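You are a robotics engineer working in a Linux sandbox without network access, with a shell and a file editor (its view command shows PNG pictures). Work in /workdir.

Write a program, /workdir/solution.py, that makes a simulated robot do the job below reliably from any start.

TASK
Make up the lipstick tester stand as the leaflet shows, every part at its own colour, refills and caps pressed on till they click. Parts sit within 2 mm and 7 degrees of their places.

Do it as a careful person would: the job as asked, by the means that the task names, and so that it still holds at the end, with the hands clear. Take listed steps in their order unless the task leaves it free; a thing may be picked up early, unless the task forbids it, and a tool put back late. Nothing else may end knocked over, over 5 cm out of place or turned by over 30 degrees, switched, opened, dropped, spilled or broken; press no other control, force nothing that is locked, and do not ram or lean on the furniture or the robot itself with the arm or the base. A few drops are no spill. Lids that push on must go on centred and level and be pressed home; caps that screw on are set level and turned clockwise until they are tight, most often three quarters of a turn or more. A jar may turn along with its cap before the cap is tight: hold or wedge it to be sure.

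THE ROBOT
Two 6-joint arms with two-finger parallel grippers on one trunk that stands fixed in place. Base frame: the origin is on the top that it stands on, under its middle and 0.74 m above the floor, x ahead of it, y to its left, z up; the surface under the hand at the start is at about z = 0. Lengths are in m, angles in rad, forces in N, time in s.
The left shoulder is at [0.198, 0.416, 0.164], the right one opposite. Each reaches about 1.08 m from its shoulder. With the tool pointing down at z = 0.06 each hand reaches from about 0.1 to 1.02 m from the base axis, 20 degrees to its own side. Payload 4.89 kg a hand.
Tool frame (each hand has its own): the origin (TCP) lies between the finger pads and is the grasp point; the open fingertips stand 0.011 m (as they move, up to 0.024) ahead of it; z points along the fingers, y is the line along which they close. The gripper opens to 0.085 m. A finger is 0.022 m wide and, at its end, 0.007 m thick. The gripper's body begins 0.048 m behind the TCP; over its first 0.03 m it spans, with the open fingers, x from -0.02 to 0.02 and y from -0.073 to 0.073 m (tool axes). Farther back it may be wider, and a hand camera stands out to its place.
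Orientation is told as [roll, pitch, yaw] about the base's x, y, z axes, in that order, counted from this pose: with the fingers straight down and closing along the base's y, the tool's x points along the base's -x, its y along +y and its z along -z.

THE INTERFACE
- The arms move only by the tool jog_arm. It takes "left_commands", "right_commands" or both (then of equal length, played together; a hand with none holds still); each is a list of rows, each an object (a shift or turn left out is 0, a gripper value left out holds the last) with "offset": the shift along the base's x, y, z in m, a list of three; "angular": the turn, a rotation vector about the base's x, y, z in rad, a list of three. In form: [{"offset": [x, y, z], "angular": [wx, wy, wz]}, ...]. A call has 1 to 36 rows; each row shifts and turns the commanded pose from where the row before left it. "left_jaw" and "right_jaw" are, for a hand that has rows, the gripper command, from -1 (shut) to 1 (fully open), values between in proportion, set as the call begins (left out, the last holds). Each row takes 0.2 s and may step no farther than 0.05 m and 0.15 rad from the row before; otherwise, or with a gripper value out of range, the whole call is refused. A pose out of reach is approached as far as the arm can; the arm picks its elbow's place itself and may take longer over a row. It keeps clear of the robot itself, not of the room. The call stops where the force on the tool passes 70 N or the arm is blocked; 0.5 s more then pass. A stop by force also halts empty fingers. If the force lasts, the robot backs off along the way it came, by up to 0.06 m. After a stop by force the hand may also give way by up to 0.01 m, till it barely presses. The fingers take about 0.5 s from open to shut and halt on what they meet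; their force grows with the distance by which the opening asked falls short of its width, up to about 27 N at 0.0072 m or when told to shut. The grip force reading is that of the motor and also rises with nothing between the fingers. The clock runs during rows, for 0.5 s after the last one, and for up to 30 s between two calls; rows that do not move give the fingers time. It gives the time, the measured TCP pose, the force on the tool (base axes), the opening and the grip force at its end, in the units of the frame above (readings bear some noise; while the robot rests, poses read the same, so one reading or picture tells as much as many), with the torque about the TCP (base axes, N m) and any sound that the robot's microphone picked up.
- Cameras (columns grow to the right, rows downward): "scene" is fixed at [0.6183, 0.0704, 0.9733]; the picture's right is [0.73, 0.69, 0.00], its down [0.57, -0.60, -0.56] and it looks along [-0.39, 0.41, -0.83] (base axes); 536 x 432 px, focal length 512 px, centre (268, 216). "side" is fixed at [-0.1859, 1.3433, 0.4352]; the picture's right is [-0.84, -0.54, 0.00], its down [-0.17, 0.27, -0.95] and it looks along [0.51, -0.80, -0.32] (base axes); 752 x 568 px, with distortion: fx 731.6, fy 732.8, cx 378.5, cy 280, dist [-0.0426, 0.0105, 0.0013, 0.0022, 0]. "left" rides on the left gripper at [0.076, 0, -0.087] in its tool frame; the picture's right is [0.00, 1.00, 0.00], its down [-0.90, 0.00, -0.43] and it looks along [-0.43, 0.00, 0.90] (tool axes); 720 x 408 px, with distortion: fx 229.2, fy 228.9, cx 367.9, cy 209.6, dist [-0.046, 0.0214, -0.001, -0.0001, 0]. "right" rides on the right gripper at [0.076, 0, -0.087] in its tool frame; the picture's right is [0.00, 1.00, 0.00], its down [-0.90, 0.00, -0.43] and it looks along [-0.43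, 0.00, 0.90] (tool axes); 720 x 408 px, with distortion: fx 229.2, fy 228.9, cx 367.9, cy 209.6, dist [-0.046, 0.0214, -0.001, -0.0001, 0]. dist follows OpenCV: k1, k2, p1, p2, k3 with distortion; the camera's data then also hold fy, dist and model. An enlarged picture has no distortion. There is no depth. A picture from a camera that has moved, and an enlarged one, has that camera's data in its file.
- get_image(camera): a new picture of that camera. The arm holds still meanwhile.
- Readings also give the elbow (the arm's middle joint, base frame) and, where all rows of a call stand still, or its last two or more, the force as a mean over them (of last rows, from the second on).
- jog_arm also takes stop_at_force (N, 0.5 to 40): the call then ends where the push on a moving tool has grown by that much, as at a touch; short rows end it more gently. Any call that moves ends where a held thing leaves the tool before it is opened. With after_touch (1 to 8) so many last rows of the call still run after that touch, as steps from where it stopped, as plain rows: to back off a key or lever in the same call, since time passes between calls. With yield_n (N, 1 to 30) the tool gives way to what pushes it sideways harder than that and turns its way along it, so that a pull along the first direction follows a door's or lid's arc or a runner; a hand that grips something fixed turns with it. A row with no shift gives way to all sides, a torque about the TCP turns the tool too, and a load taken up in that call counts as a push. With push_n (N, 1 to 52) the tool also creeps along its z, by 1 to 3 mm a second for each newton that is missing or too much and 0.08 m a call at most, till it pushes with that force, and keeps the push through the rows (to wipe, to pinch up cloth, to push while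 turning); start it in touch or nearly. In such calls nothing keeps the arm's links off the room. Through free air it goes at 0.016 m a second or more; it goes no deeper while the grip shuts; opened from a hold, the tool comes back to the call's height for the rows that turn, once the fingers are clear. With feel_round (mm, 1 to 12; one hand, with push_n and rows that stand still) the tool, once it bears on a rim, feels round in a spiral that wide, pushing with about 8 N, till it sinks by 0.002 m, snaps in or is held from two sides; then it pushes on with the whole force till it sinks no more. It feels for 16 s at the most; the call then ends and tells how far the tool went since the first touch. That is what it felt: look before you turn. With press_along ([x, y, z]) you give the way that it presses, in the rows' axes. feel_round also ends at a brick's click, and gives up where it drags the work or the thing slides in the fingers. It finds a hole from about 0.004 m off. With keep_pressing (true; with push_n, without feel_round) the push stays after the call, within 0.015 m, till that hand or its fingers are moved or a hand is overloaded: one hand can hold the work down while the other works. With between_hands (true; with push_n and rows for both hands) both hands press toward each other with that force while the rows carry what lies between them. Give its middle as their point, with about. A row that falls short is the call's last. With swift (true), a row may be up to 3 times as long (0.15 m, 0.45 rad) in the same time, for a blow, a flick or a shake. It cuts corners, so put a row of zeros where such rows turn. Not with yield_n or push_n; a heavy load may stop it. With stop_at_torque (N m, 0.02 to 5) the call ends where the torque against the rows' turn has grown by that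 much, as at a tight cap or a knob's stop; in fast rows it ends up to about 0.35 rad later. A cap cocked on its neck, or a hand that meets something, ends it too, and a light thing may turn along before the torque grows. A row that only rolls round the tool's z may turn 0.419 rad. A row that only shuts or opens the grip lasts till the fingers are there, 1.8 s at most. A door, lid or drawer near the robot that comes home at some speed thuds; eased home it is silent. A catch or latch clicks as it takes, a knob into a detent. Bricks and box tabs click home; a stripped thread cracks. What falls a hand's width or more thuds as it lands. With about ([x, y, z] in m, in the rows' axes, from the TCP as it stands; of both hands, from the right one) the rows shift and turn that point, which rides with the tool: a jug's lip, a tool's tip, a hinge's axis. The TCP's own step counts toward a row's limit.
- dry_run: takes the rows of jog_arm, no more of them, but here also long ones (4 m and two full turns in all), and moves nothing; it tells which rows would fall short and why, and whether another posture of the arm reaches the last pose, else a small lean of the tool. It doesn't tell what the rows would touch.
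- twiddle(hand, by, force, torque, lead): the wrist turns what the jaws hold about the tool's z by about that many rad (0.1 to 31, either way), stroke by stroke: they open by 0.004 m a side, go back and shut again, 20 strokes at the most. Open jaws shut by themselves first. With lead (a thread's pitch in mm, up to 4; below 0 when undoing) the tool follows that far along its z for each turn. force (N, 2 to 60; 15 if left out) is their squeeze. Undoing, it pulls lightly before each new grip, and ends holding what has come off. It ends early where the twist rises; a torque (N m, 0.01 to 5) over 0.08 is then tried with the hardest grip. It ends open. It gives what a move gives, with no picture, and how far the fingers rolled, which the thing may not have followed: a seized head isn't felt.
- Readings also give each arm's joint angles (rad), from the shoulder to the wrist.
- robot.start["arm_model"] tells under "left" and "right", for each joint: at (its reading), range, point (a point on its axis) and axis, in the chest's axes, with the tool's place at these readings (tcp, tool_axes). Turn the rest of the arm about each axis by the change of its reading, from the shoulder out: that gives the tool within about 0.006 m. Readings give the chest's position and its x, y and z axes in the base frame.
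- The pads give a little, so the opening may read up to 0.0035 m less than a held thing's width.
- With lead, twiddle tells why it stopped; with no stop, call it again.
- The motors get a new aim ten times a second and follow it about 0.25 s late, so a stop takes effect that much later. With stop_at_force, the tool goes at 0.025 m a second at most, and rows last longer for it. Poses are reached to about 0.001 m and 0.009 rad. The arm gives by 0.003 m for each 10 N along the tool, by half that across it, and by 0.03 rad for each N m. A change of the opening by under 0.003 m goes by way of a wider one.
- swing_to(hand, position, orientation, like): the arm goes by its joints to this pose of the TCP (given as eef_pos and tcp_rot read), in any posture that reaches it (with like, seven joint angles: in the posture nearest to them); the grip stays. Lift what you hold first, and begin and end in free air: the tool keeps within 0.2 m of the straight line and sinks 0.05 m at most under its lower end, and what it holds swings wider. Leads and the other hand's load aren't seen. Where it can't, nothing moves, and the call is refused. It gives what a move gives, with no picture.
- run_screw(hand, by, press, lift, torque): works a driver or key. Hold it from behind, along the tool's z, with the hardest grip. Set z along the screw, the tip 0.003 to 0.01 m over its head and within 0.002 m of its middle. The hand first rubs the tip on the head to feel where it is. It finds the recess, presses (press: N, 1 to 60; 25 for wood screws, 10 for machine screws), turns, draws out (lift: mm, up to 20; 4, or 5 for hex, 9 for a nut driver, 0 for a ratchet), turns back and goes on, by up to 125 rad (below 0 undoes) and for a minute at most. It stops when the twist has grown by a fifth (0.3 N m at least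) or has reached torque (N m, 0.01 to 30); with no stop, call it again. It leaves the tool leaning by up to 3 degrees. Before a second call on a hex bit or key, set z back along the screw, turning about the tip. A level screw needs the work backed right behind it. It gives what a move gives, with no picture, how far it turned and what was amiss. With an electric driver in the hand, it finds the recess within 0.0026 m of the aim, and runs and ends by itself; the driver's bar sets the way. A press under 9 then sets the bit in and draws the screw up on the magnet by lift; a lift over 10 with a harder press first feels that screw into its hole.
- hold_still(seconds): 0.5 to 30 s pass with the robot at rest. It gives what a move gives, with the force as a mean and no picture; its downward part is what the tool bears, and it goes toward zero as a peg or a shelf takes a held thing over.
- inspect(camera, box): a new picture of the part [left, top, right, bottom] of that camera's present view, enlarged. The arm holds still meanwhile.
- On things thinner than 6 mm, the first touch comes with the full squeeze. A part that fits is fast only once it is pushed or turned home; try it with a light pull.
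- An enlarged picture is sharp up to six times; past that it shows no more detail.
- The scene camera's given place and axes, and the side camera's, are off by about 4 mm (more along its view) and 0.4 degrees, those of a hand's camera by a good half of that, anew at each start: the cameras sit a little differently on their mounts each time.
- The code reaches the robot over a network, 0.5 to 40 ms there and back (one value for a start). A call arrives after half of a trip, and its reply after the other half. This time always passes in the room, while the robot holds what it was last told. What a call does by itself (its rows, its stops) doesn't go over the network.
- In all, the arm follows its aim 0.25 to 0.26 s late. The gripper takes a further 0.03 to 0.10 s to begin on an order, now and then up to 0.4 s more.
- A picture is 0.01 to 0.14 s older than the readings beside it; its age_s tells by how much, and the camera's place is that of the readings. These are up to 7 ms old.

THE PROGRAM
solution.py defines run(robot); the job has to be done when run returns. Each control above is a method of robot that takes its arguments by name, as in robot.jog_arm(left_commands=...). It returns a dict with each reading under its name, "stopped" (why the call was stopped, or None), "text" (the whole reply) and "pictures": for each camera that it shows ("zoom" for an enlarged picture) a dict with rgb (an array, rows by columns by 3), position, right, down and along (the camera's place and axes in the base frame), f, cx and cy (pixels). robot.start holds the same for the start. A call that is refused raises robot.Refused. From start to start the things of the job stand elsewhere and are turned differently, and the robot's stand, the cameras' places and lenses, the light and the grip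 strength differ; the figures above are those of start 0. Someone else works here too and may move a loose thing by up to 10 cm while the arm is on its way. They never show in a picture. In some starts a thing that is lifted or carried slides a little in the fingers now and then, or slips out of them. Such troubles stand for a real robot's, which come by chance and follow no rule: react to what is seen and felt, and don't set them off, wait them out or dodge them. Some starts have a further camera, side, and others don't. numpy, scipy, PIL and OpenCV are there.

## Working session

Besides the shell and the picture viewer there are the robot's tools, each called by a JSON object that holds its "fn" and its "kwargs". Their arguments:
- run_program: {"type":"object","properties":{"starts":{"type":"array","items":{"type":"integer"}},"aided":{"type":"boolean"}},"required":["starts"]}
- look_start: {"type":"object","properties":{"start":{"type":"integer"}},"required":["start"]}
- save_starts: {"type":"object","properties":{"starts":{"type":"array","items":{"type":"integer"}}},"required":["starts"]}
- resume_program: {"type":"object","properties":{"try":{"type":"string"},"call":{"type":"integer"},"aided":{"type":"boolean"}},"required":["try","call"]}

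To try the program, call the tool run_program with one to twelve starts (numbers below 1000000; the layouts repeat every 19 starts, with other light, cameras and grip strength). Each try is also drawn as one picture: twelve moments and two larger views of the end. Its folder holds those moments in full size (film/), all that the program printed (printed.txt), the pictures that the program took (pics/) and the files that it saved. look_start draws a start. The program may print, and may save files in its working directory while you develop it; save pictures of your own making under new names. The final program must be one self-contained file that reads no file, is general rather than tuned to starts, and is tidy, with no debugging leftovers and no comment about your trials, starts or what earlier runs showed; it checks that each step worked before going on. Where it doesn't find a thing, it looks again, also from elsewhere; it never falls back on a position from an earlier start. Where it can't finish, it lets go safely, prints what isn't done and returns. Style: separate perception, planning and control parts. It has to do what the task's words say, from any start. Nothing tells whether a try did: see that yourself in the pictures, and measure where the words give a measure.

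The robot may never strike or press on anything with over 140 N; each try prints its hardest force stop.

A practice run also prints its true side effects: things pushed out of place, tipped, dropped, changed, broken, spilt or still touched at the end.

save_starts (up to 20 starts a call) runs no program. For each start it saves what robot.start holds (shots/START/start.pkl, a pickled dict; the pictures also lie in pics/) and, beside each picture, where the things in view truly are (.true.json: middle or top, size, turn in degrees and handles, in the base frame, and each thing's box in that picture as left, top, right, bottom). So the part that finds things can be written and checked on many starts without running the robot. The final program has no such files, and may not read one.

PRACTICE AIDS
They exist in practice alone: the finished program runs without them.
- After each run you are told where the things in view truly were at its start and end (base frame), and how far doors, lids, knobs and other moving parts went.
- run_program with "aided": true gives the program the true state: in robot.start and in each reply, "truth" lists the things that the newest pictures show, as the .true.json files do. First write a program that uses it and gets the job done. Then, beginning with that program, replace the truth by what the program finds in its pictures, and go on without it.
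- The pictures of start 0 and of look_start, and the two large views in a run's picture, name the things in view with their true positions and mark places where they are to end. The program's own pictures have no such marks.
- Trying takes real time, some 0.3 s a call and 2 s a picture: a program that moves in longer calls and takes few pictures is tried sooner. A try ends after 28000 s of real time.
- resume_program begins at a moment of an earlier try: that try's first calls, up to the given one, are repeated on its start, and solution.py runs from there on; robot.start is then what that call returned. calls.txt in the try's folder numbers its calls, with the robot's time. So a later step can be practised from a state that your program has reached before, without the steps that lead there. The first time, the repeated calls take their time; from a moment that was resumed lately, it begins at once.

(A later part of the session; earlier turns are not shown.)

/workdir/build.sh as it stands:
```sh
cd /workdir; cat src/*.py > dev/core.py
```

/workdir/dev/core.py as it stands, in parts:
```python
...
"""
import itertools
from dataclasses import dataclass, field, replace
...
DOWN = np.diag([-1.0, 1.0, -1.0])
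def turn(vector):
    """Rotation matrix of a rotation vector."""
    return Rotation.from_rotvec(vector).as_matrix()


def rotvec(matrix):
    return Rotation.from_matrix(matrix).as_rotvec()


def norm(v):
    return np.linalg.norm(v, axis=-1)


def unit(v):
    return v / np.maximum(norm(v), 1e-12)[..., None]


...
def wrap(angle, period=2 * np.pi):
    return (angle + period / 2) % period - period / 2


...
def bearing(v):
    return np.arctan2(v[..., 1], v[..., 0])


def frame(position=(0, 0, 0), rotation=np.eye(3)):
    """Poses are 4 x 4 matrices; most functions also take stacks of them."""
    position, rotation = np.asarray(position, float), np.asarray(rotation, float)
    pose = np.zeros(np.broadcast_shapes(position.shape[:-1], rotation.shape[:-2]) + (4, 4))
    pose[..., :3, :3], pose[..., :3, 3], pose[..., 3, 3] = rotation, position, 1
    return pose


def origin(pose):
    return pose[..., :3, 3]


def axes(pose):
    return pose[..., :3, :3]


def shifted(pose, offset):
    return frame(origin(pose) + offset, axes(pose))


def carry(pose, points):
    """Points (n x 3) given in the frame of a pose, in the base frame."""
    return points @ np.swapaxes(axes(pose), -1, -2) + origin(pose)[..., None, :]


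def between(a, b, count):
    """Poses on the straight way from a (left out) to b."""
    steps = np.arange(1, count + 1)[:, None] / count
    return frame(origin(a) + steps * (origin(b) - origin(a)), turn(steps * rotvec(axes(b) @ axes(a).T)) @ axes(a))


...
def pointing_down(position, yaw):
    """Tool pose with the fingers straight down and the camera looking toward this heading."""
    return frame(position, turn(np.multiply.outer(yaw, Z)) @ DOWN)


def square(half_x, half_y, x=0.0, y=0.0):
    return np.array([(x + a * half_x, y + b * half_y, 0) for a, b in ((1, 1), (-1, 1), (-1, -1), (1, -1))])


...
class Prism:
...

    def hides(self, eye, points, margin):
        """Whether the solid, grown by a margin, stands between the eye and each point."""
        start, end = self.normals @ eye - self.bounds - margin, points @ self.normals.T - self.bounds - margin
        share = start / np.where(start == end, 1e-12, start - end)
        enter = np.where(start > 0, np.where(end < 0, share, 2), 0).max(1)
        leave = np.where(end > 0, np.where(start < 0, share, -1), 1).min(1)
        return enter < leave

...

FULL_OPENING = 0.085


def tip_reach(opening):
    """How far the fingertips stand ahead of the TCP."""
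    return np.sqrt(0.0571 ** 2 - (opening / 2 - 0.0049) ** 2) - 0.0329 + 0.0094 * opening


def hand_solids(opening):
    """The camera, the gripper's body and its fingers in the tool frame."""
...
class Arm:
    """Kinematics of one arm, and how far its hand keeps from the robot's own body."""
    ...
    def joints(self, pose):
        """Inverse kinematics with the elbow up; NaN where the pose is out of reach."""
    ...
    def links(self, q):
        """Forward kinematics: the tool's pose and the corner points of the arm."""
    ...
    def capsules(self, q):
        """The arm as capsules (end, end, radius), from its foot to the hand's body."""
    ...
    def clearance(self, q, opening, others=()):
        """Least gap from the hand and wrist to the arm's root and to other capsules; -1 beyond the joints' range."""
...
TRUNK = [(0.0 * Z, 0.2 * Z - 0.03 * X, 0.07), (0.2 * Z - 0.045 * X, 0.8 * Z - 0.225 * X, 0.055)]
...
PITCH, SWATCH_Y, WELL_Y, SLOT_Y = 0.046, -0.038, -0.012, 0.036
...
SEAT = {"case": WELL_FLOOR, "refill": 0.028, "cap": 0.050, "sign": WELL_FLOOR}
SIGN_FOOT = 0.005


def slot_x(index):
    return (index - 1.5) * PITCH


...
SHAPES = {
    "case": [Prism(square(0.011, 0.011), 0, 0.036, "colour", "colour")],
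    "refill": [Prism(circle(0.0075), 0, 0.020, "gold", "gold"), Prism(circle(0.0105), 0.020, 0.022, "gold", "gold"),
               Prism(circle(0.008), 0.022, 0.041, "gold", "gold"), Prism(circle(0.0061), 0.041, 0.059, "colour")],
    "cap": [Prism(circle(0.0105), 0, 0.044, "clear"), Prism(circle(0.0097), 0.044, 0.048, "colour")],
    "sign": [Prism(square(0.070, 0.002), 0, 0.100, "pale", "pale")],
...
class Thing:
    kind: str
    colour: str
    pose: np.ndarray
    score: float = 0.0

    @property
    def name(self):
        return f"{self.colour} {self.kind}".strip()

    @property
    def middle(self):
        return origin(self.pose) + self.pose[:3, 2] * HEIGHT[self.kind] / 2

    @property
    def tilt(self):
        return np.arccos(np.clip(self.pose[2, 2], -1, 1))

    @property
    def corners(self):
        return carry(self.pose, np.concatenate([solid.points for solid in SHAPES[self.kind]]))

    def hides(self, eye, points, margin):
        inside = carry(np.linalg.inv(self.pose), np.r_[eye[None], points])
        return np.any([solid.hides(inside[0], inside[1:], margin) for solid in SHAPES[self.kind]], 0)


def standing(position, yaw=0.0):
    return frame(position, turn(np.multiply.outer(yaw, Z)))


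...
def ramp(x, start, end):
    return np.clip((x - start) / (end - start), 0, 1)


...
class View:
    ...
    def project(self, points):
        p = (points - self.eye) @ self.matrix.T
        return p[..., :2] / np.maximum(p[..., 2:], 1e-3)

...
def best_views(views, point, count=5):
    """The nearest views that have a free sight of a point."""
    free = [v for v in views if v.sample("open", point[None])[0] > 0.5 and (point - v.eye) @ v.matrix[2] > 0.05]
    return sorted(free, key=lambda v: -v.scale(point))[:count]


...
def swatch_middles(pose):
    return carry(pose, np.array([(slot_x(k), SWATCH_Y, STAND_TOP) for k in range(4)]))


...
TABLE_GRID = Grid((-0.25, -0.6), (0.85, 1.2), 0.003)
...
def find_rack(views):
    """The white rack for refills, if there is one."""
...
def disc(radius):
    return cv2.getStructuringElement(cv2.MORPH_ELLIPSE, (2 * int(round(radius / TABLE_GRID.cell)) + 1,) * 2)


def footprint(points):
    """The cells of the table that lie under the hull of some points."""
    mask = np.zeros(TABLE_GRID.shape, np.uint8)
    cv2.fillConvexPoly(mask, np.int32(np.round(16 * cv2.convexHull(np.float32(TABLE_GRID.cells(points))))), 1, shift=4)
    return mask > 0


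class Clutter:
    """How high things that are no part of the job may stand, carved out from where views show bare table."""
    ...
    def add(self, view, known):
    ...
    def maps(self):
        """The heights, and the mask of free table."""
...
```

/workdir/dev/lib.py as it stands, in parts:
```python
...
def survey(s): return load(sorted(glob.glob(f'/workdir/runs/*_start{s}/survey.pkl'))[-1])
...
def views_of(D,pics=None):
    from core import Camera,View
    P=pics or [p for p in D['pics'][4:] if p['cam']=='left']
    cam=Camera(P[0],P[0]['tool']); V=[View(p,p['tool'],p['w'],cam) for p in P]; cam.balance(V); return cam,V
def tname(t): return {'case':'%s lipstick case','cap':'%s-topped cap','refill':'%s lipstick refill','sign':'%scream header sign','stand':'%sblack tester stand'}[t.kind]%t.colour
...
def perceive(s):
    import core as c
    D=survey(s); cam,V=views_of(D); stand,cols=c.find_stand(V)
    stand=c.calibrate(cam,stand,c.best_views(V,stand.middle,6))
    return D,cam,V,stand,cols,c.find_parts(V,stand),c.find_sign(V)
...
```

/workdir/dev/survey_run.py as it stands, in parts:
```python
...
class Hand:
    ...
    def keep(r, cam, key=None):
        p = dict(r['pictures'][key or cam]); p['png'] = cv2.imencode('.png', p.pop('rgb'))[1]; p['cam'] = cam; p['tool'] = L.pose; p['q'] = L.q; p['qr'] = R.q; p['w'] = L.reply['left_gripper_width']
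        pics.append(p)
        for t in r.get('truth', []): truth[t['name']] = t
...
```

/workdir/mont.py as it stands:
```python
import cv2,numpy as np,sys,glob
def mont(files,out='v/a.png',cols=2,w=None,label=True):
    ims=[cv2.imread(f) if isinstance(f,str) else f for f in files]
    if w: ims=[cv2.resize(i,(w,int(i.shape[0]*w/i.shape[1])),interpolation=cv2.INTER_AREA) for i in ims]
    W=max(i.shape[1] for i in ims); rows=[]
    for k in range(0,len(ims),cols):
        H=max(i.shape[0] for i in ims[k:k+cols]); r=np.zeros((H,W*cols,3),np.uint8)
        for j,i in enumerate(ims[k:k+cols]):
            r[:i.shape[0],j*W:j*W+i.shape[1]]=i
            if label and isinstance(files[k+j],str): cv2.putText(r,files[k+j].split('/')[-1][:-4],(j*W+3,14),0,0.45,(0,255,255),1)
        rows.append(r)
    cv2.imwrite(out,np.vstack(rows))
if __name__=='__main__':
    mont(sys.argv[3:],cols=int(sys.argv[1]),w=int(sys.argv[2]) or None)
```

```bash
cd /workdir && python - <<'E'
s=open('src/a_base.py').read()
s=s.replace('''    def hides(self, eye, points, margin):''','''    def skin(self, spacing):
        """Points spread over the surface."""
        rim = np.concatenate([np.linspace(a, b, int(norm(b - a) / spacing) + 1, endpoint=False)
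                              for a, b in zip(self.ring, np.roll(self.ring, -1, 0))])
        levels = np.linspace(self.low, self.high, int((self.high - self.low) / spacing) + 2)
        return np.concatenate([rim + z * Z for z in levels] + [(rim[::2] + self.ring.mean(0)) / 2 + self.high * Z])

    def hides(self, eye, points, margin):''')
s=s.replace("FULL_OPENING = 0.085\n","FULL_OPENING = 0.085\nPAD_HALF_WIDTH = 0.011\nCAMERA_EYE = np.array([0.076, 0, -0.087])\n")
open('src/a_base.py','w').write(s)
s=open('src/b_things.py').read()
s=s.replace('SIGN_FOOT = 0.005\n','WIDTH = {"case": 0.022, "refill": 0.016, "cap": 0.021, "sign": 0.004}\nSIGN_FOOT = 0.005\n')
open('src/b_things.py','w').write(s)
E
cat >> src/e_map.py <<'E'


@dataclass
class Scene:
    """All that is known of the table: the stand with the parts seated in it, the loose parts and the clutter."""
    stand: Thing
    colours: list
    clutter: np.ndarray
    table: np.ndarray
    rack: Thing = None
    loose: dict = field(default_factory=dict)
    seated: set = field(default_factory=set)

    def seat(self, kind, colour):
        """A part as it stands when it is home."""
        x, y = (0, SLOT_Y) if kind == "sign" else (slot_x(self.colours.index(colour)), WELL_Y)
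        return Thing(kind, colour, self.stand.pose @ frame((x, y, SEAT[kind])))

    def fixtures(self):
        return [self.stand] + [self.seat(*key) for key in sorted(self.seated)]

    def things(self, but=None):
        loose = [part for key, part in self.loose.items() if key != but]
        return self.fixtures() + loose + [self.rack] * bool(self.rack)

    def relief(self, but=None):
        """The height of all that stands on each cell of the table, one part left out."""
        heights = self.clutter.copy()
        if but in self.loose and but[0] == "sign":
            under = footprint(carry(self.loose[but].pose, square(0.1, 0.04)))
            heights[under] = np.minimum(heights[under], 0.02)
        for thing in self.things(but):
            for solid in SHAPES[thing.kind]:
                points = carry(thing.pose, solid.points)
                under = footprint(points)
                heights[under] = np.maximum(heights[under], points[:, 2].max() + 0.004 * (solid.side == "colour" and thing.kind == "refill"))
        return heights
E
sed -i 's/    @property\n    def middle/XX/' src/b_things.py
python - <<'E'
s=open('/workdir/src/b_things.py').read()
s=s.replace('''    @property
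    def middle(self):''','''    @property
    def key(self):
        return self.kind, self.colour

    @property
    def middle(self):''')
open('/workdir/src/b_things.py','w').write(s)
E
cat > src/f_plan.py <<'E'


# ======================================================================================
# Planning
# ======================================================================================

GRIP_FROM = {"case": 0.018, "refill": 0.0235, "cap": 0.018, "sign": 0.074}
LIKE_TURNS = {"case": 4, "refill": 24, "cap": 24, "sign": 2}
WIDE, AJAR = 0.018, 0.009
HOVER, SAFE_HEIGHT = 0.06, 0.115
MARGINS = (0.0, 0.003, 0.006, 0.009, 0.015, 0.024)
FINGER_COST = np.array([np.inf, 8, 3, 1.2, 0.5, 0.1, 0])
BODY_COST = np.array([np.inf, 20, 8, 3, 1.5, 0.4, 0])
SET_DOWN_COST = 5.0


@functools.lru_cache(maxsize=64)
def hand_skin(opening):
    """Points on the fingers, and on the rest of the hand."""
    solids = hand_solids(opening)
    return (np.concatenate([s.skin(0.005) for s in solids if s.high > -0.025]),
            np.concatenate([s.skin(0.011) for s in solids if s.high <= -0.025]))


def grip(kind, lean, bite=0.009):
    """The tool's pose in a part's frame: leaning about the closing line, the pads biting so far past the part's axis."""
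    rotation = turn(lean * Y) @ DOWN
    height = GRIP_FROM[kind] + bite * np.cos(lean) + PAD_HALF_WIDTH * abs(np.sin(lean))
    return frame(height * Z + (bite - tip_reach(WIDTH[kind])) * rotation[:, 2], rotation)


def like_poses(part, count=None):
    """The poses in which a part looks the same as in its own."""
    count = count or LIKE_TURNS[part.kind]
    return part.pose @ standing(np.zeros(3), np.arange(count) * 2 * np.pi / count)


def backed(poses, distance):
    return poses @ frame(-distance * Z)


class Planner:
    """Chooses grasps, places and routes that keep clear of the robot's body and of what stands on the table."""

    def __init__(self, arm, others, scene, part_key=None):
        self.arm, self.others, self.scene = arm, others, scene
        self.heights = scene.relief(part_key)
        self.grown = np.array([cv2.dilate(self.heights, disc(margin)) for margin in MARGINS + (0.045,)])

    def room(self, points, layers=slice(len(MARGINS))):
        """How many of the margins all points (in the last but one axis) keep."""
        cells = np.clip(np.int32(TABLE_GRID.cells(points) + 0.5), 0, np.array(TABLE_GRID.shape[::-1]) - 1)
        return (points[..., 2] > self.grown[layers][:, cells[..., 1], cells[..., 0]] + 0.002).all(-1).sum(0)

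    def cost(self, poses, opening, load=None):
        """What each tool pose costs for being near to things; infinite where it is not allowed."""
        q = self.arm.joints(poses)
        gap = self.arm.clearance(np.nan_to_num(q, nan=9.0), opening, self.others)
        cost = np.where(gap > 0.005, 2 * ramp(gap, 0.025, 0.005), np.inf)
        good = np.isfinite(cost)
        if good.any():
            fingers, body = hand_skin(round(opening, 3))
            fingers = fingers if load is None else np.concatenate([fingers, load])
            wrist = np.concatenate([np.linspace(a, b, 5, axis=-2) - r * Z for a, b, r in self.arm.capsules(q[good])[6:9]], -2)
            cost[good] += (FINGER_COST[self.room(carry(poses[good], fingers))] + BODY_COST[self.room(carry(poses[good], body))]
                           + np.where(self.room(wrist, slice(-1, None)), 0, np.inf))
        return cost

    def worst(self, stages):
        """The greatest cost of each candidate over several stages, each given as poses and opening."""
        cost = np.zeros(len(stages[0][0]))
        for poses, opening in stages:
            good = np.isfinite(cost)
            cost[good] = np.maximum(cost[good], self.cost(poses[good], opening))
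        return cost

    def effort(self, poses, q):
        """A small cost for leaning the tool and for moving the joints far."""
        lean = np.arccos(np.clip(-poses[:, 2, 2], -1, 1))
        return lean + 0.5 * ramp(-poses[:, 2, 0], 0, 1) + 0.15 * np.nan_to_num(abs(self.arm.joints(poses) - q).max(-1))

    def rise(self, part):
        """How far a part has to go straight up to come free."""
        return 0.012 if origin(part.pose)[2] < 0.003 or part.tilt > 0.5 else 0.03

    def pick(self, part, hold, q, turns=None):
        """The best tool pose for taking a part with this hold, and its cost."""
        poses, width = like_poses(part, turns) @ hold, WIDTH[part.kind] * (1.4 if turns else 1)
        cost = self.worst([(poses, width), (poses, width + WIDE), (shifted(poses, self.rise(part) * Z), width)]
                          + [(backed(poses, HOVER * share), width + WIDE) for share in (0.3, 0.6, 1)]) + self.effort(poses, q)
        return poses[cost.argmin()], cost.min()

    def place(self, goal, hold, q, turns=None):
        """The best tool pose for setting a held part straight down at its goal, and its cost."""
        poses, width = like_poses(goal, turns) @ hold, WIDTH[goal.kind]
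        lift = SAFE_HEIGHT - origin(goal.pose)[2] if origin(goal.pose)[2] > 0.005 else 0.04
        cost = self.worst([(poses, width + AJAR)] + [(shifted(poses, lift * share * Z), width + AJAR) for share in (0.3, 0.6, 1)])
        cost += self.effort(poses, q)
        if origin(goal.pose)[2] > 0.005:
            marks = carry(np.linalg.inv(shifted(poses, 0.03 * Z)), swatch_middles(self.scene.stand.pose)).reshape(-1, 3)
            hidden = np.any([solid.hides(CAMERA_EYE, marks, 0.005) for solid in hand_solids(width)[1:]], 0)
            cost += 0.3 * hidden.reshape(-1, 4).sum(1)
        return poses[cost.argmin()], cost.min()

    def free_spots(self, near, count=4):
        """Places on the table with room all round, within easy reach, the nearest first."""
        room = cv2.distanceTransform(np.uint8(self.scene.table & (self.heights == 0)), cv2.DIST_L2, 5) * TABLE_GRID.cell
        cells = np.argwhere(room[::4, ::4] > 0.03) * 4
        points = np.c_[TABLE_GRID.low + TABLE_GRID.cell * cells[:, ::-1], np.zeros(len(cells))]
        reach = norm((points - self.arm.base)[:, :2])
        cost = norm(points - near) + 8 * np.maximum(0.075 - room[tuple(cells.T)], 0) + 5 * np.maximum(abs(reach - 0.38) - 0.1, 0)
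        spots = []
        for point in points[np.argsort(cost)[:400]]:
            if len(spots) < count and all(norm(point - spot) > 0.05 for spot in spots):
                spots.append(point)
        return spots

    def set_down(self, part, hold, q):
        """The best tool pose for standing a held part on a free spot of the table, and its cost."""
        options = [self.place(replace(part, pose=standing(spot)), hold, q, 24) for spot in self.free_spots(part.middle)]
        return min(options, key=lambda option: option[1], default=(None, np.inf))

    def holds(self, part):
        """The ways to hold a part, each with a cost for how unsure it is."""
        leans = (0, 10, -10, 20, -20, 30, -30, 40) + (() if part.kind == "sign" else (50, -45, 60, 68, 75))
        bites = (0.009,) if part.tilt < 0.3 else (0.009, 0.006, 0.004, 0.002, 0.0)
        return [(grip(part.kind, np.radians(lean), bite), 150 * (0.009 - bite), lean) for lean in leans for bite in bites]

    def transfer(self, part, q):
        """The tool pose at which to take a part, and whether it can go to its seat in that hold."""
        best, seat = (np.inf, None, False), self.scene.seat(*part.key)
        takes = [(*self.pick(part, hold, q), hold, doubt, lean) for hold, doubt, lean in self.holds(part)]
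        for pose, cost, hold, doubt, lean in sorted(takes, key=lambda take: take[1] + take[3]):
            if cost + doubt < best[0] and lean >= -30:
                best = min(best, (cost + doubt + self.place(seat, hold, self.arm.joints(pose))[1], pose, True), key=lambda b: b[0])
        if part.kind == "case" and part.tilt < 0.3 and best[0] > SET_DOWN_COST + 3:
            takes += [(*self.pick(part, hold, q, 24), hold, doubt + 3, lean) for hold, doubt, lean in self.holds(part)]
        for pose, cost, hold, doubt, lean in sorted(takes, key=lambda take: take[1] + take[3]):
            if cost + doubt + SET_DOWN_COST < best[0] and part.kind != "sign":
                total = cost + doubt + SET_DOWN_COST + self.set_down(part, hold, self.arm.joints(pose))[1]
                best = min(best, (total, pose, False), key=lambda b: b[0])
        return best

    def climbs(self, pose, height, opening, load):
        """The free way from a pose up to where the hand and its load pass over everything, and its cost."""
        points = np.concatenate(hand_skin(round(opening, 3)) + (() if load is None else (load,)))
        up = max(0.0, height - carry(pose, points)[:, 2].min())
        out = unit((origin(pose) - self.arm.base) * (1, 1, 0))
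        ways = [between(pose, shifted(pose, up * Z + far * out), 8) for far in (0, 0.03, 0.06, 0.1, 0.15, -0.04, -0.08)]
        ways += [between(pose, backed(pose, far), 8) for far in (0.06, 0.12) if far * -pose[2, 2] >= up]
        costs = [self.cost(way[1:], opening, load).mean() + 2 * norm(origin(way[-1]) - origin(pose)) for way in ways]
        return ways[np.argmin(costs)], min(costs)

    def route(self, start, goal, opening, load=None):
        """Tool poses from start to goal: straight if it is near, else up, across by the joints and down."""
        direct = between(start, goal, 8)
        if norm(origin(goal) - origin(start)) < 0.07 and norm(rotvec(axes(goal) @ axes(start).T)) < 0.5:
            if np.isfinite(self.cost(direct[1:], opening, load)).all():
                return direct
        best = (np.inf, None)
        for height in (SAFE_HEIGHT + 0.015, 0.18, 0.24, 0.30):
            (up, first), (down, last) = (self.climbs(pose, height, opening, load) for pose in (start, goal))
            if not np.isfinite(first + last):
                continue
            ends = self.arm.joints(np.array([up[-1], down[-1]]))
            for stops in self.detours(ends, height):
                across = self.arm.links(np.concatenate([np.linspace(a, b, int(abs(b - a).max() / 0.05) + 2)[1:]
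                                                        for a, b in zip(stops, stops[1:])]))["pose"]
                cost = self.cost(across, opening, load).max() + 0.3 * len(stops) + 5 * height
                best = min(best, (cost, np.concatenate([up, across, down[-2::-1], goal[None]])), key=lambda b: b[0])
                if best[0] < 3.5:
                    return best[1]
        return best[1]

    def detours(self, ends, height):
        """Joint postures to pass through: none, then ones with the tool upright at an easy reach."""
        yield ends
        for reach in (0.32, 0.42):
            easy = self.arm.joints(pointing_down(self.arm.base * (1, 1, 0) + reach * X + (height + 0.07) * Z, 0.0))
            first, last = (np.r_[end[0], easy[1:5], end[5]] for end in ends)
            yield ends[0], (first + last) / 2, ends[1]
            yield ends[0], first, last, ends[1]
E
sed -i 's/^import itertools/import functools\nimport itertools/' src/a_base.py; sh build.sh; cd dev
cat > mkscenes.py <<'E'
from lib import *
from core import *
out={}
for s in range(19):
    D,cam,V,stand,cols,parts,sign=perceive(s); rack=find_rack(V); T=D['truth']
    C=Clutter([np.array([.06,.42,0]),np.array([.06,-.42,0])])
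    for v in V: C.add(v,parts+[stand]+[rack]*bool(rack))
    sc=Scene(stand,cols,*C.maps(),rack)
    for p in parts+[sign]:
        t=T[tname(p)]
        if norm(p.middle-t['centre'])<0.008:
            if p.kind=='case': p.pose=standing(origin(p.pose),np.radians(t['yaw']))
            if p.kind=='refill' and not t['tilt']: p.pose=standing(p.middle-0.0315*Z)
            sc.loose[p.key]=p
    print(s,len(sc.loose),rack and rack.middle.round(2),flush=True)
    out[s]=(sc,D['start'],D['pics'][8]['qr'])
pickle.dump(out,open('scenes.pkl','wb'))
E
cat > pl1.py <<'E'
from lib import *
from core import *
import time
S=pickle.load(open('scenes.pkl','rb'))
for s in map(int,sys.argv[1:]):
    sc,start,_=S[s]; arm,rarm=Arm('left',start),Arm('right',start); others=TRUNK+rarm.capsules(np.array([0.5,0,1.05,2.62,np.pi/2,0.6]))
    cur=pointing_down(np.array([.36,.42,.24]),0.); t0=time.time(); o=[]
    for kind in('case','refill','cap','sign'):
        keys=sorted([k for k in sc.loose if k[0]==kind],key=lambda k:norm((sc.seat(*k).middle-arm.base)[:2]))
        for k in keys:
          for rep in range(2):
            p=sc.loose[k]; P=Planner(arm,others,sc,k); q=arm.joints(cur); c,pose,direct=P.transfer(p,q); w=WIDTH[kind]
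            if pose is None: o.append(f'{p.name}:NONE r={norm((p.middle-arm.base)[:2]):.3f}'); break
            hold=np.linalg.inv(p.pose)@pose; lean=np.degrees(np.arccos(min(1,-hold[2,2])))*np.sign(hold[2,0])
            r1=Planner(arm,others,sc).route(cur,backed(pose,HOVER),w+WIDE)
            load=carry(np.linalg.inv(pose),np.concatenate([carry(p.pose,x.skin(.008)) for x in SHAPES[kind]]))
            if direct: g,c2=P.place(sc.seat(*k),hold,q); top=shifted(g,(SAFE_HEIGHT-SEAT[kind])*Z)
            else: g,c2=P.set_down(p,hold,q); top=shifted(g,.04*Z)
            r2=P.route(shifted(pose,P.rise(p)*Z),top,w,load); cur=top
            if c>2.5 or r1 is None or r2 is None or abs(lean)>15: o.append('%s c%.1f/%.1f l%.0f%s%s%s'%(p.name,c,c2,lean,'' if direct else ' STAGE',' R1' if r1 is None else '',' R2' if r2 is None else ''))
            if direct: break
            sc.loose[k]=replace(p,pose=g@np.linalg.inv(hold))
          sc.loose.pop(k); sc.seated.add(k)
    print(s,'%.0fs'%(time.time()-t0),'; '.join(o),flush=True)
E
export OMP_NUM_THREADS=1; python mkscenes.py | tr '\n' ';'; echo; (python pl1.py 0 1 2 3 4 5 6 7 8 > o1.txt &  python pl1.py 9 10 11 12 13 14 15 16 17 18 > o2.txt; wait); cat o1.txt o2.txt
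```

```text
0 13 [0.26 0.27 0.01];1 13 [ 0.22 -0.22  0.01];2 13 [0.26 0.27 0.01];3 13 [0.26 0.32 0.01];4 13 [0.24 0.38 0.01];5 12 [ 0.27 -0.22  0.01];6 13 [0.27 0.35 0.01];7 13 [0.26 0.32 0.01];8 13 None;9 13 [0.26 0.28 0.01];10 13 [0.28 0.28 0.01];11 13 [0.26 0.32 0.01];12 13 [0.26 0.32 0.01];13 13 [0.16 0.29 0.01];14 13 [0.26 0.32 0.01];15 13 [0.17 0.3  0.01];16 13 [0.26 0.36 0.01];17 13 [0.27 0.22 0.01];18 13 [0.28 0.38 0.01];
0 5s red case c2.2/1.2 l40; orange refill:NONE r=0.153; red refill c2.1/1.2 l30; purple cap c3.3/3.1 l0; pink cap c3.3/3.1 l0; orange cap c4.2/2.6 l-20; red cap c3.2/3.1 l0
1 5s purple case c1.5/1.0 l20; pink case c2.9/1.7 l30; orange case:NONE r=0.102; purple refill c1.0/0.5 l20; red refill c1.1/0.5 l20; purple cap c3.9/3.4 l20; pink cap c4.4/3.5 l-10; orange cap c3.2/3.1 l0
2 5s pink case c4.2/1.7 l30; orange refill c1.7/0.7 l-20; red cap c2.9/2.1 l-20; orange cap c3.2/3.1 l0; pink cap c4.8/3.6 l-20; purple cap c3.2/3.1 l0
3 5s purple refill c1.5/0.6 l30; orange refill c3.2/1.8 l40; purple cap c2.3/1.7 l20; orange cap c3.0/2.0 l-30; red cap c3.3/3.1 l0
4 5s purple case c1.7/1.0 l-20; pink case c11.4/1.2 l-30; orange refill c2.2/1.0 l-30; purple cap c2.8/2.1 l-20; pink cap c2.5/1.8 l-20; orange cap c2.4/1.8 l-20; red cap c3.8/3.6 l10
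5 4s purple case c1.7/1.2 l20; red cap c3.7/3.2 l10; orange cap c3.8/3.1 l0
6 5s purple case c1.5/0.6 l20; pink case c2.3/1.7 l30; purple refill c1.4/0.5 l20; pink refill c2.9/0.9 l-10; orange refill:NONE r=0.152; purple cap c4.7/3.8 l-20; pink cap c3.8/3.3 l-10; orange cap c3.3/3.0 l0; red cap c3.8/3.3 l-10
7 5s orange case c10.1/0.7 l-20 STAGE; orange case c2.3/1.4 l-20; red refill c1.6/0.7 l30; orange refill c2.0/1.1 l-30; purple refill c1.8/1.2 l30; red cap c2.3/1.7 l20; orange cap c3.1/2.0 l-20; pink cap c2.4/1.8 l-20; purple cap c2.7/2.2 l20
8 5s orange refill:NONE r=0.184; pink refill:NONE r=0.248; purple refill:NONE r=0.219; red cap c3.4/3.0 l0; orange cap c2.9/2.2 l-20; pink cap c2.7/1.8 l-20; purple cap c2.7/2.3 l20
9 5s purple case c1.5/0.9 l-20; orange case c3.2/1.8 l40; orange refill c1.3/0.7 l-20; red refill c1.7/1.2 l20; purple cap c2.9/2.1 l-20; pink cap c2.5/1.8 l-20; orange cap c2.5/1.8 l-20; red cap c2.7/2.3 l20
10 5s purple case c1.7/0.8 l40; orange refill c5.9/2.1 l68; purple cap c3.4/2.5 l-20; pink cap c3.3/3.1 l0; orange cap c3.3/3.0 l0; red cap c3.3/3.0 l0
11 5s orange case c1.9/1.5 l20; pink case c1.9/1.1 l-20; pink refill c2.8/1.4 l40; red cap c3.9/3.2 l0; orange cap c3.2/3.0 l0; pink cap c3.2/3.0 l0; purple cap c2.1/1.7 l20
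12 5s purple case c1.1/0.4 l20; pink case c2.5/1.5 l20; purple refill:NONE r=0.287; orange refill c2.8/1.7 l40; red refill c2.0/0.9 l30; purple cap c2.1/1.7 l20; pink cap c3.3/3.2 l0; orange cap c2.6/1.9 l20; red cap c3.8/3.3 l-10
13 5s purple case c10.1/0.7 l-20 STAGE; purple refill c3.2/1.1 l40; pink refill c1.8/1.1 l20; orange refill c1.9/1.2 l30; red refill c5.6/0.5 l-10; purple cap c2.3/1.8 l20; orange cap c3.2/3.1 l0; red cap c3.2/3.0 l0
14 5s purple refill c1.1/0.5 l20; orange refill c3.5/1.7 l40; red refill c2.3/1.0 l40; purple cap c3.8/3.1 l0; pink cap c3.2/3.1 l0; orange cap c3.2/3.1 l0; red cap c3.8/3.3 l-10
15 5s red refill c1.6/0.9 l20; orange refill c1.7/1.3 l20; red cap c2.9/2.2 l-20; orange cap c3.2/3.1 l0; pink cap c2.7/2.1 l-20; purple cap c2.5/1.8 l-20
16 5s red case c1.0/0.5 l20; orange refill c2.3/1.2 l-30; pink refill c1.6/1.1 l20; red cap c2.9/2.3 l-20; orange cap c3.0/2.6 l20; pink cap c3.2/3.1 l0; purple cap c2.9/1.9 l20
17 5s orange refill c2.5/1.7 l40; red refill c1.9/0.9 l30; purple cap c2.5/1.7 l20; pink cap c3.2/3.1 l0; orange cap c3.2/3.1 l0; red cap c3.2/3.0 l0
18 5s red case c1.4/0.9 l-20; orange refill c24.8/2.4 l68; red cap c4.1/3.7 l-10; orange cap c2.5/1.8 l-20; pink cap c2.7/2.1 l-20; purple cap c3.2/3.1 l0
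```

```bash
cd /workdir/dev && cat > v1.py <<'E'
from lib import *
from core import *
S=pickle.load(open('scenes.pkl','rb')); ims=[]
for s,k in((0,('refill','orange')),(6,('refill','orange')),(8,('refill','pink')),(12,('refill','purple')),(18,('refill','orange')),(1,('case','orange')),(4,('case','pink')),(16,('refill','orange')),(10,('refill','orange'))):
    D=survey(s); cam,V=views_of(D); sc=S[s][0]; p=sc.loose[k]; c=p.middle
    v=min(best_views(V,c,6),key=lambda v:norm((v.eye-c)[:2])); u,w=v.project(c[None])[0]; im=cv2.getRectSubPix(np.uint8(np.clip(v['balanced'][...,::-1]*130,0,255)),(200,160),(u,w))
    ims.append(cv2.resize(im,(400,320),interpolation=cv2.INTER_CUBIC))
    for p in sc.loose.values():
      if p.tilt>.05 or p.key==k:
        d=p.middle-(.06,.42,0); print(s,p.name,p.middle.round(3),'r %.3f tilt %.0f axis-vs-outward %.0f'%(norm(d[:2]),np.degrees(p.tilt),np.degrees(wrap(bearing(p.pose[:3,2 if p.tilt>.05 else 0])-bearing(d)))),D['truth'][tname(p)]['centre'])
mont(ims,'/workdir/v/a.png',cols=3)
E
python v1.py
```

```text
0 orange refill [0.05  0.268 0.008] r 0.153 tilt 98 axis-vs-outward -26 [0.051, 0.268, 0.009]
6 orange refill [0.192 0.345 0.008] r 0.152 tilt 97 axis-vs-outward -37 [0.192, 0.346, 0.01]
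8 orange refill [0.159 0.265 0.009] r 0.184 tilt 93 axis-vs-outward 8 [0.158, 0.266, 0.009]
8 pink refill [0.282 0.31  0.04 ] r 0.248 tilt 0 axis-vs-outward 26 [0.283, 0.308, 0.039]
12 purple refill [0.336 0.344 0.017] r 0.286 tilt 66 axis-vs-outward 11 [0.335, 0.345, 0.018]
18 orange refill [0.041 0.554 0.008] r 0.135 tilt 95 axis-vs-outward 9 [0.041, 0.553, 0.009]
1 orange case [0.157 0.389 0.018] r 0.102 tilt 0 axis-vs-outward 62 [0.158, 0.388, 0.018]
4 pink case [0.46  0.722 0.018] r 0.501 tilt 0 axis-vs-outward 144 [0.46, 0.723, 0.018]
16 orange refill [0.173 0.316 0.032] r 0.153 tilt 0 axis-vs-outward 43 [0.173, 0.316, 0.031]
16 purple refill [0.321 0.362 0.039] r 0.267 tilt 4 axis-vs-outward 23 [0.321, 0.362, 0.039]
10 orange refill [0.181 0.315 0.008] r 0.160 tilt 94 axis-vs-outward -0 [0.181, 0.316, 0.009]
```

View /workdir/v/a.png

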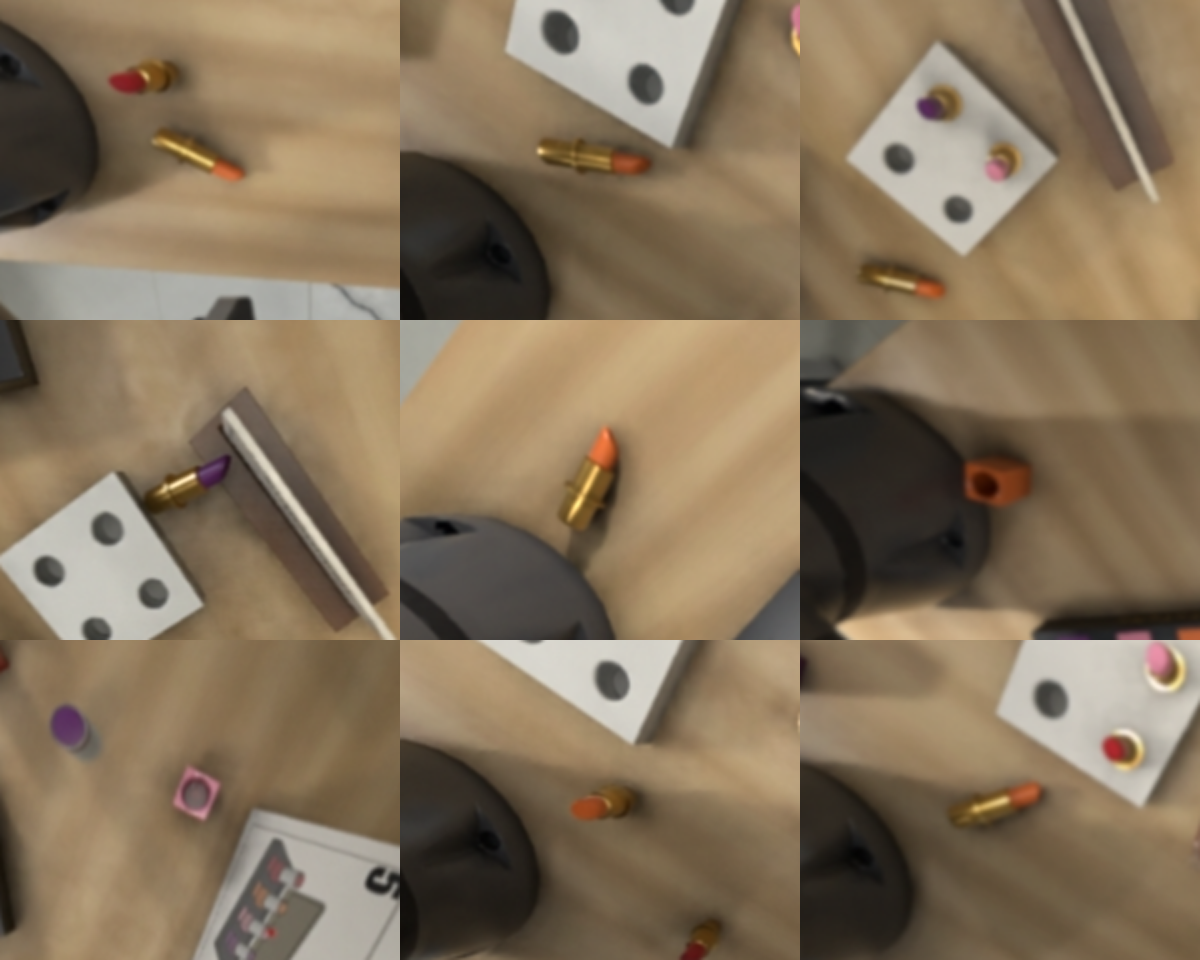

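```bash
cd /workdir/dev && cat > pl2.py <<'E'
from lib import *
from core import *
S=pickle.load(open('scenes.pkl','rb'))
def diag(s,k,turns=None,leans=(20,30,40,50,60,68,75,82,90,-30,-45,-60,-75),bites=(.004,)):
    sc,start,_=S[s]; arm,rarm=Arm('left',start),Arm('right',start); others=TRUNK+rarm.capsules(np.array([0.5,0,1.05,2.62,np.pi/2,0.6]))
    for kk in list(sc.loose):
        if kk[0]=='case' and k[0]!='case': sc.loose.pop(kk)
    p=sc.loose[k]; P=Planner(arm,others,sc,k); o=[]
    for lean in leans:
      for b in bites:
        poses=like_poses(p,turns)@grip(p.kind,np.radians(lean),b); w=WIDTH[p.kind]+WIDE
        q=arm.joints(poses); gap=arm.clearance(np.nan_to_num(q,nan=9.),w,others); f,bd=hand_skin(round(w,3))
        i=np.argmin(poses[:,2,2]+abs(poses[:,2,1])) if p.tilt>.3 else gap.argmax()
        wr=np.concatenate([np.linspace(a, b, 5, axis=-2) - r * Z for a, b, r in arm.capsules(np.nan_to_num(q[i]))[6:9]], -2)
        o.append('%d: g%.0f f%d b%d w%d z%.0f'%(lean,gap[i]*1e3,P.room(carry(poses[i],f)),P.room(carry(poses[i],bd)),P.room(wr,slice(-1,None)),carry(poses[i],f)[:,2].min()*1e3))
    print(s,p.name,' | '.join(o))
for s,k in((0,('refill','orange')),(6,('refill','orange')),(12,('refill','purple')),(18,('refill','orange'))): diag(s,k,leans=(40,50,60,68,75,82,90,-30,-45,-60,-75))
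diag(1,('case','orange'),72,leans=(20,30,40,50,60,68,75,82,-30,-45),bites=(.004,))
E
python pl2.py
```

```text
0 orange refill 40: g-31 f0 b0 w0 z-3 | 50: g-14 f0 b0 w0 z-2 | 60: g11 f0 b0 w0 z-1 | 68: g35 f0 b0 w1 z-0 | 75: g11 f0 b0 w1 z1 | 82: g-17 f0 b0 w1 z2 | 90: g-1000 f1 b0 w1 z3 | -30: g-39 f0 b0 w0 z-3 | -45: g-24 f0 b0 w0 z-3 | -60: g11 f0 b0 w0 z-1 | -75: g11 f0 b0 w1 z1
6 orange refill 40: g47 f0 b0 w0 z-3 | 50: g47 f0 b0 w1 z-2 | 60: g45 f0 b0 w1 z-1 | 68: g21 f0 b0 w1 z-0 | 75: g-4 f0 b4 w1 z1 | 82: g-1000 f0 b6 w1 z2 | 90: g-1000 f0 b6 w1 z3 | -30: g45 f0 b0 w0 z-3 | -45: g47 f0 b0 w1 z-3 | -60: g45 f0 b5 w1 z-1 | -75: g-4 f0 b6 w1 z1
12 purple refill 40: g-1000 f0 b0 w1 z8 | 50: g-1000 f0 b0 w1 z10 | 60: g-1000 f0 b0 w1 z12 | 68: g31 f0 b0 w1 z13 | 75: g-2 f0 b0 w1 z11 | 82: g-1000 f0 b0 w1 z10 | 90: g-1000 f0 b0 w1 z9 | -30: g165 f0 b0 w0 z6 | -45: g123 f0 b0 w1 z9 | -60: g66 f0 b0 w1 z12 | -75: g-2 f0 b0 w1 z11
18 orange refill 40: g36 f0 b0 w1 z-3 | 50: g38 f0 b0 w1 z-2 | 60: g39 f0 b0 w1 z-1 | 68: g25 f0 b1 w1 z-0 | 75: g-4 f0 b2 w1 z1 | 82: g-1000 f0 b3 w1 z2 | 90: g-1000 f5 b3 w1 z3 | -30: g35 f0 b0 w1 z-4 | -45: g37 f0 b0 w1 z-3 | -60: g30 f0 b0 w1 z-1 | -75: g-6 f0 b2 w1 z1
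1 orange case 20: g-35 f6 b6 w1 z19 | 30: g-9 f6 b6 w1 z19 | 40: g4 f6 b6 w1 z19 | 50: g4 f6 b6 w1 z19 | 60: g3 f6 b6 w1 z19 | 68: g3 f6 b5 w1 z19 | 75: g3 f6 b5 w1 z18 | 82: g2 f6 b0 w1 z16 | -30: g-1 f6 b6 w1 z19 | -45: g4 f6 b6 w1 z19
```

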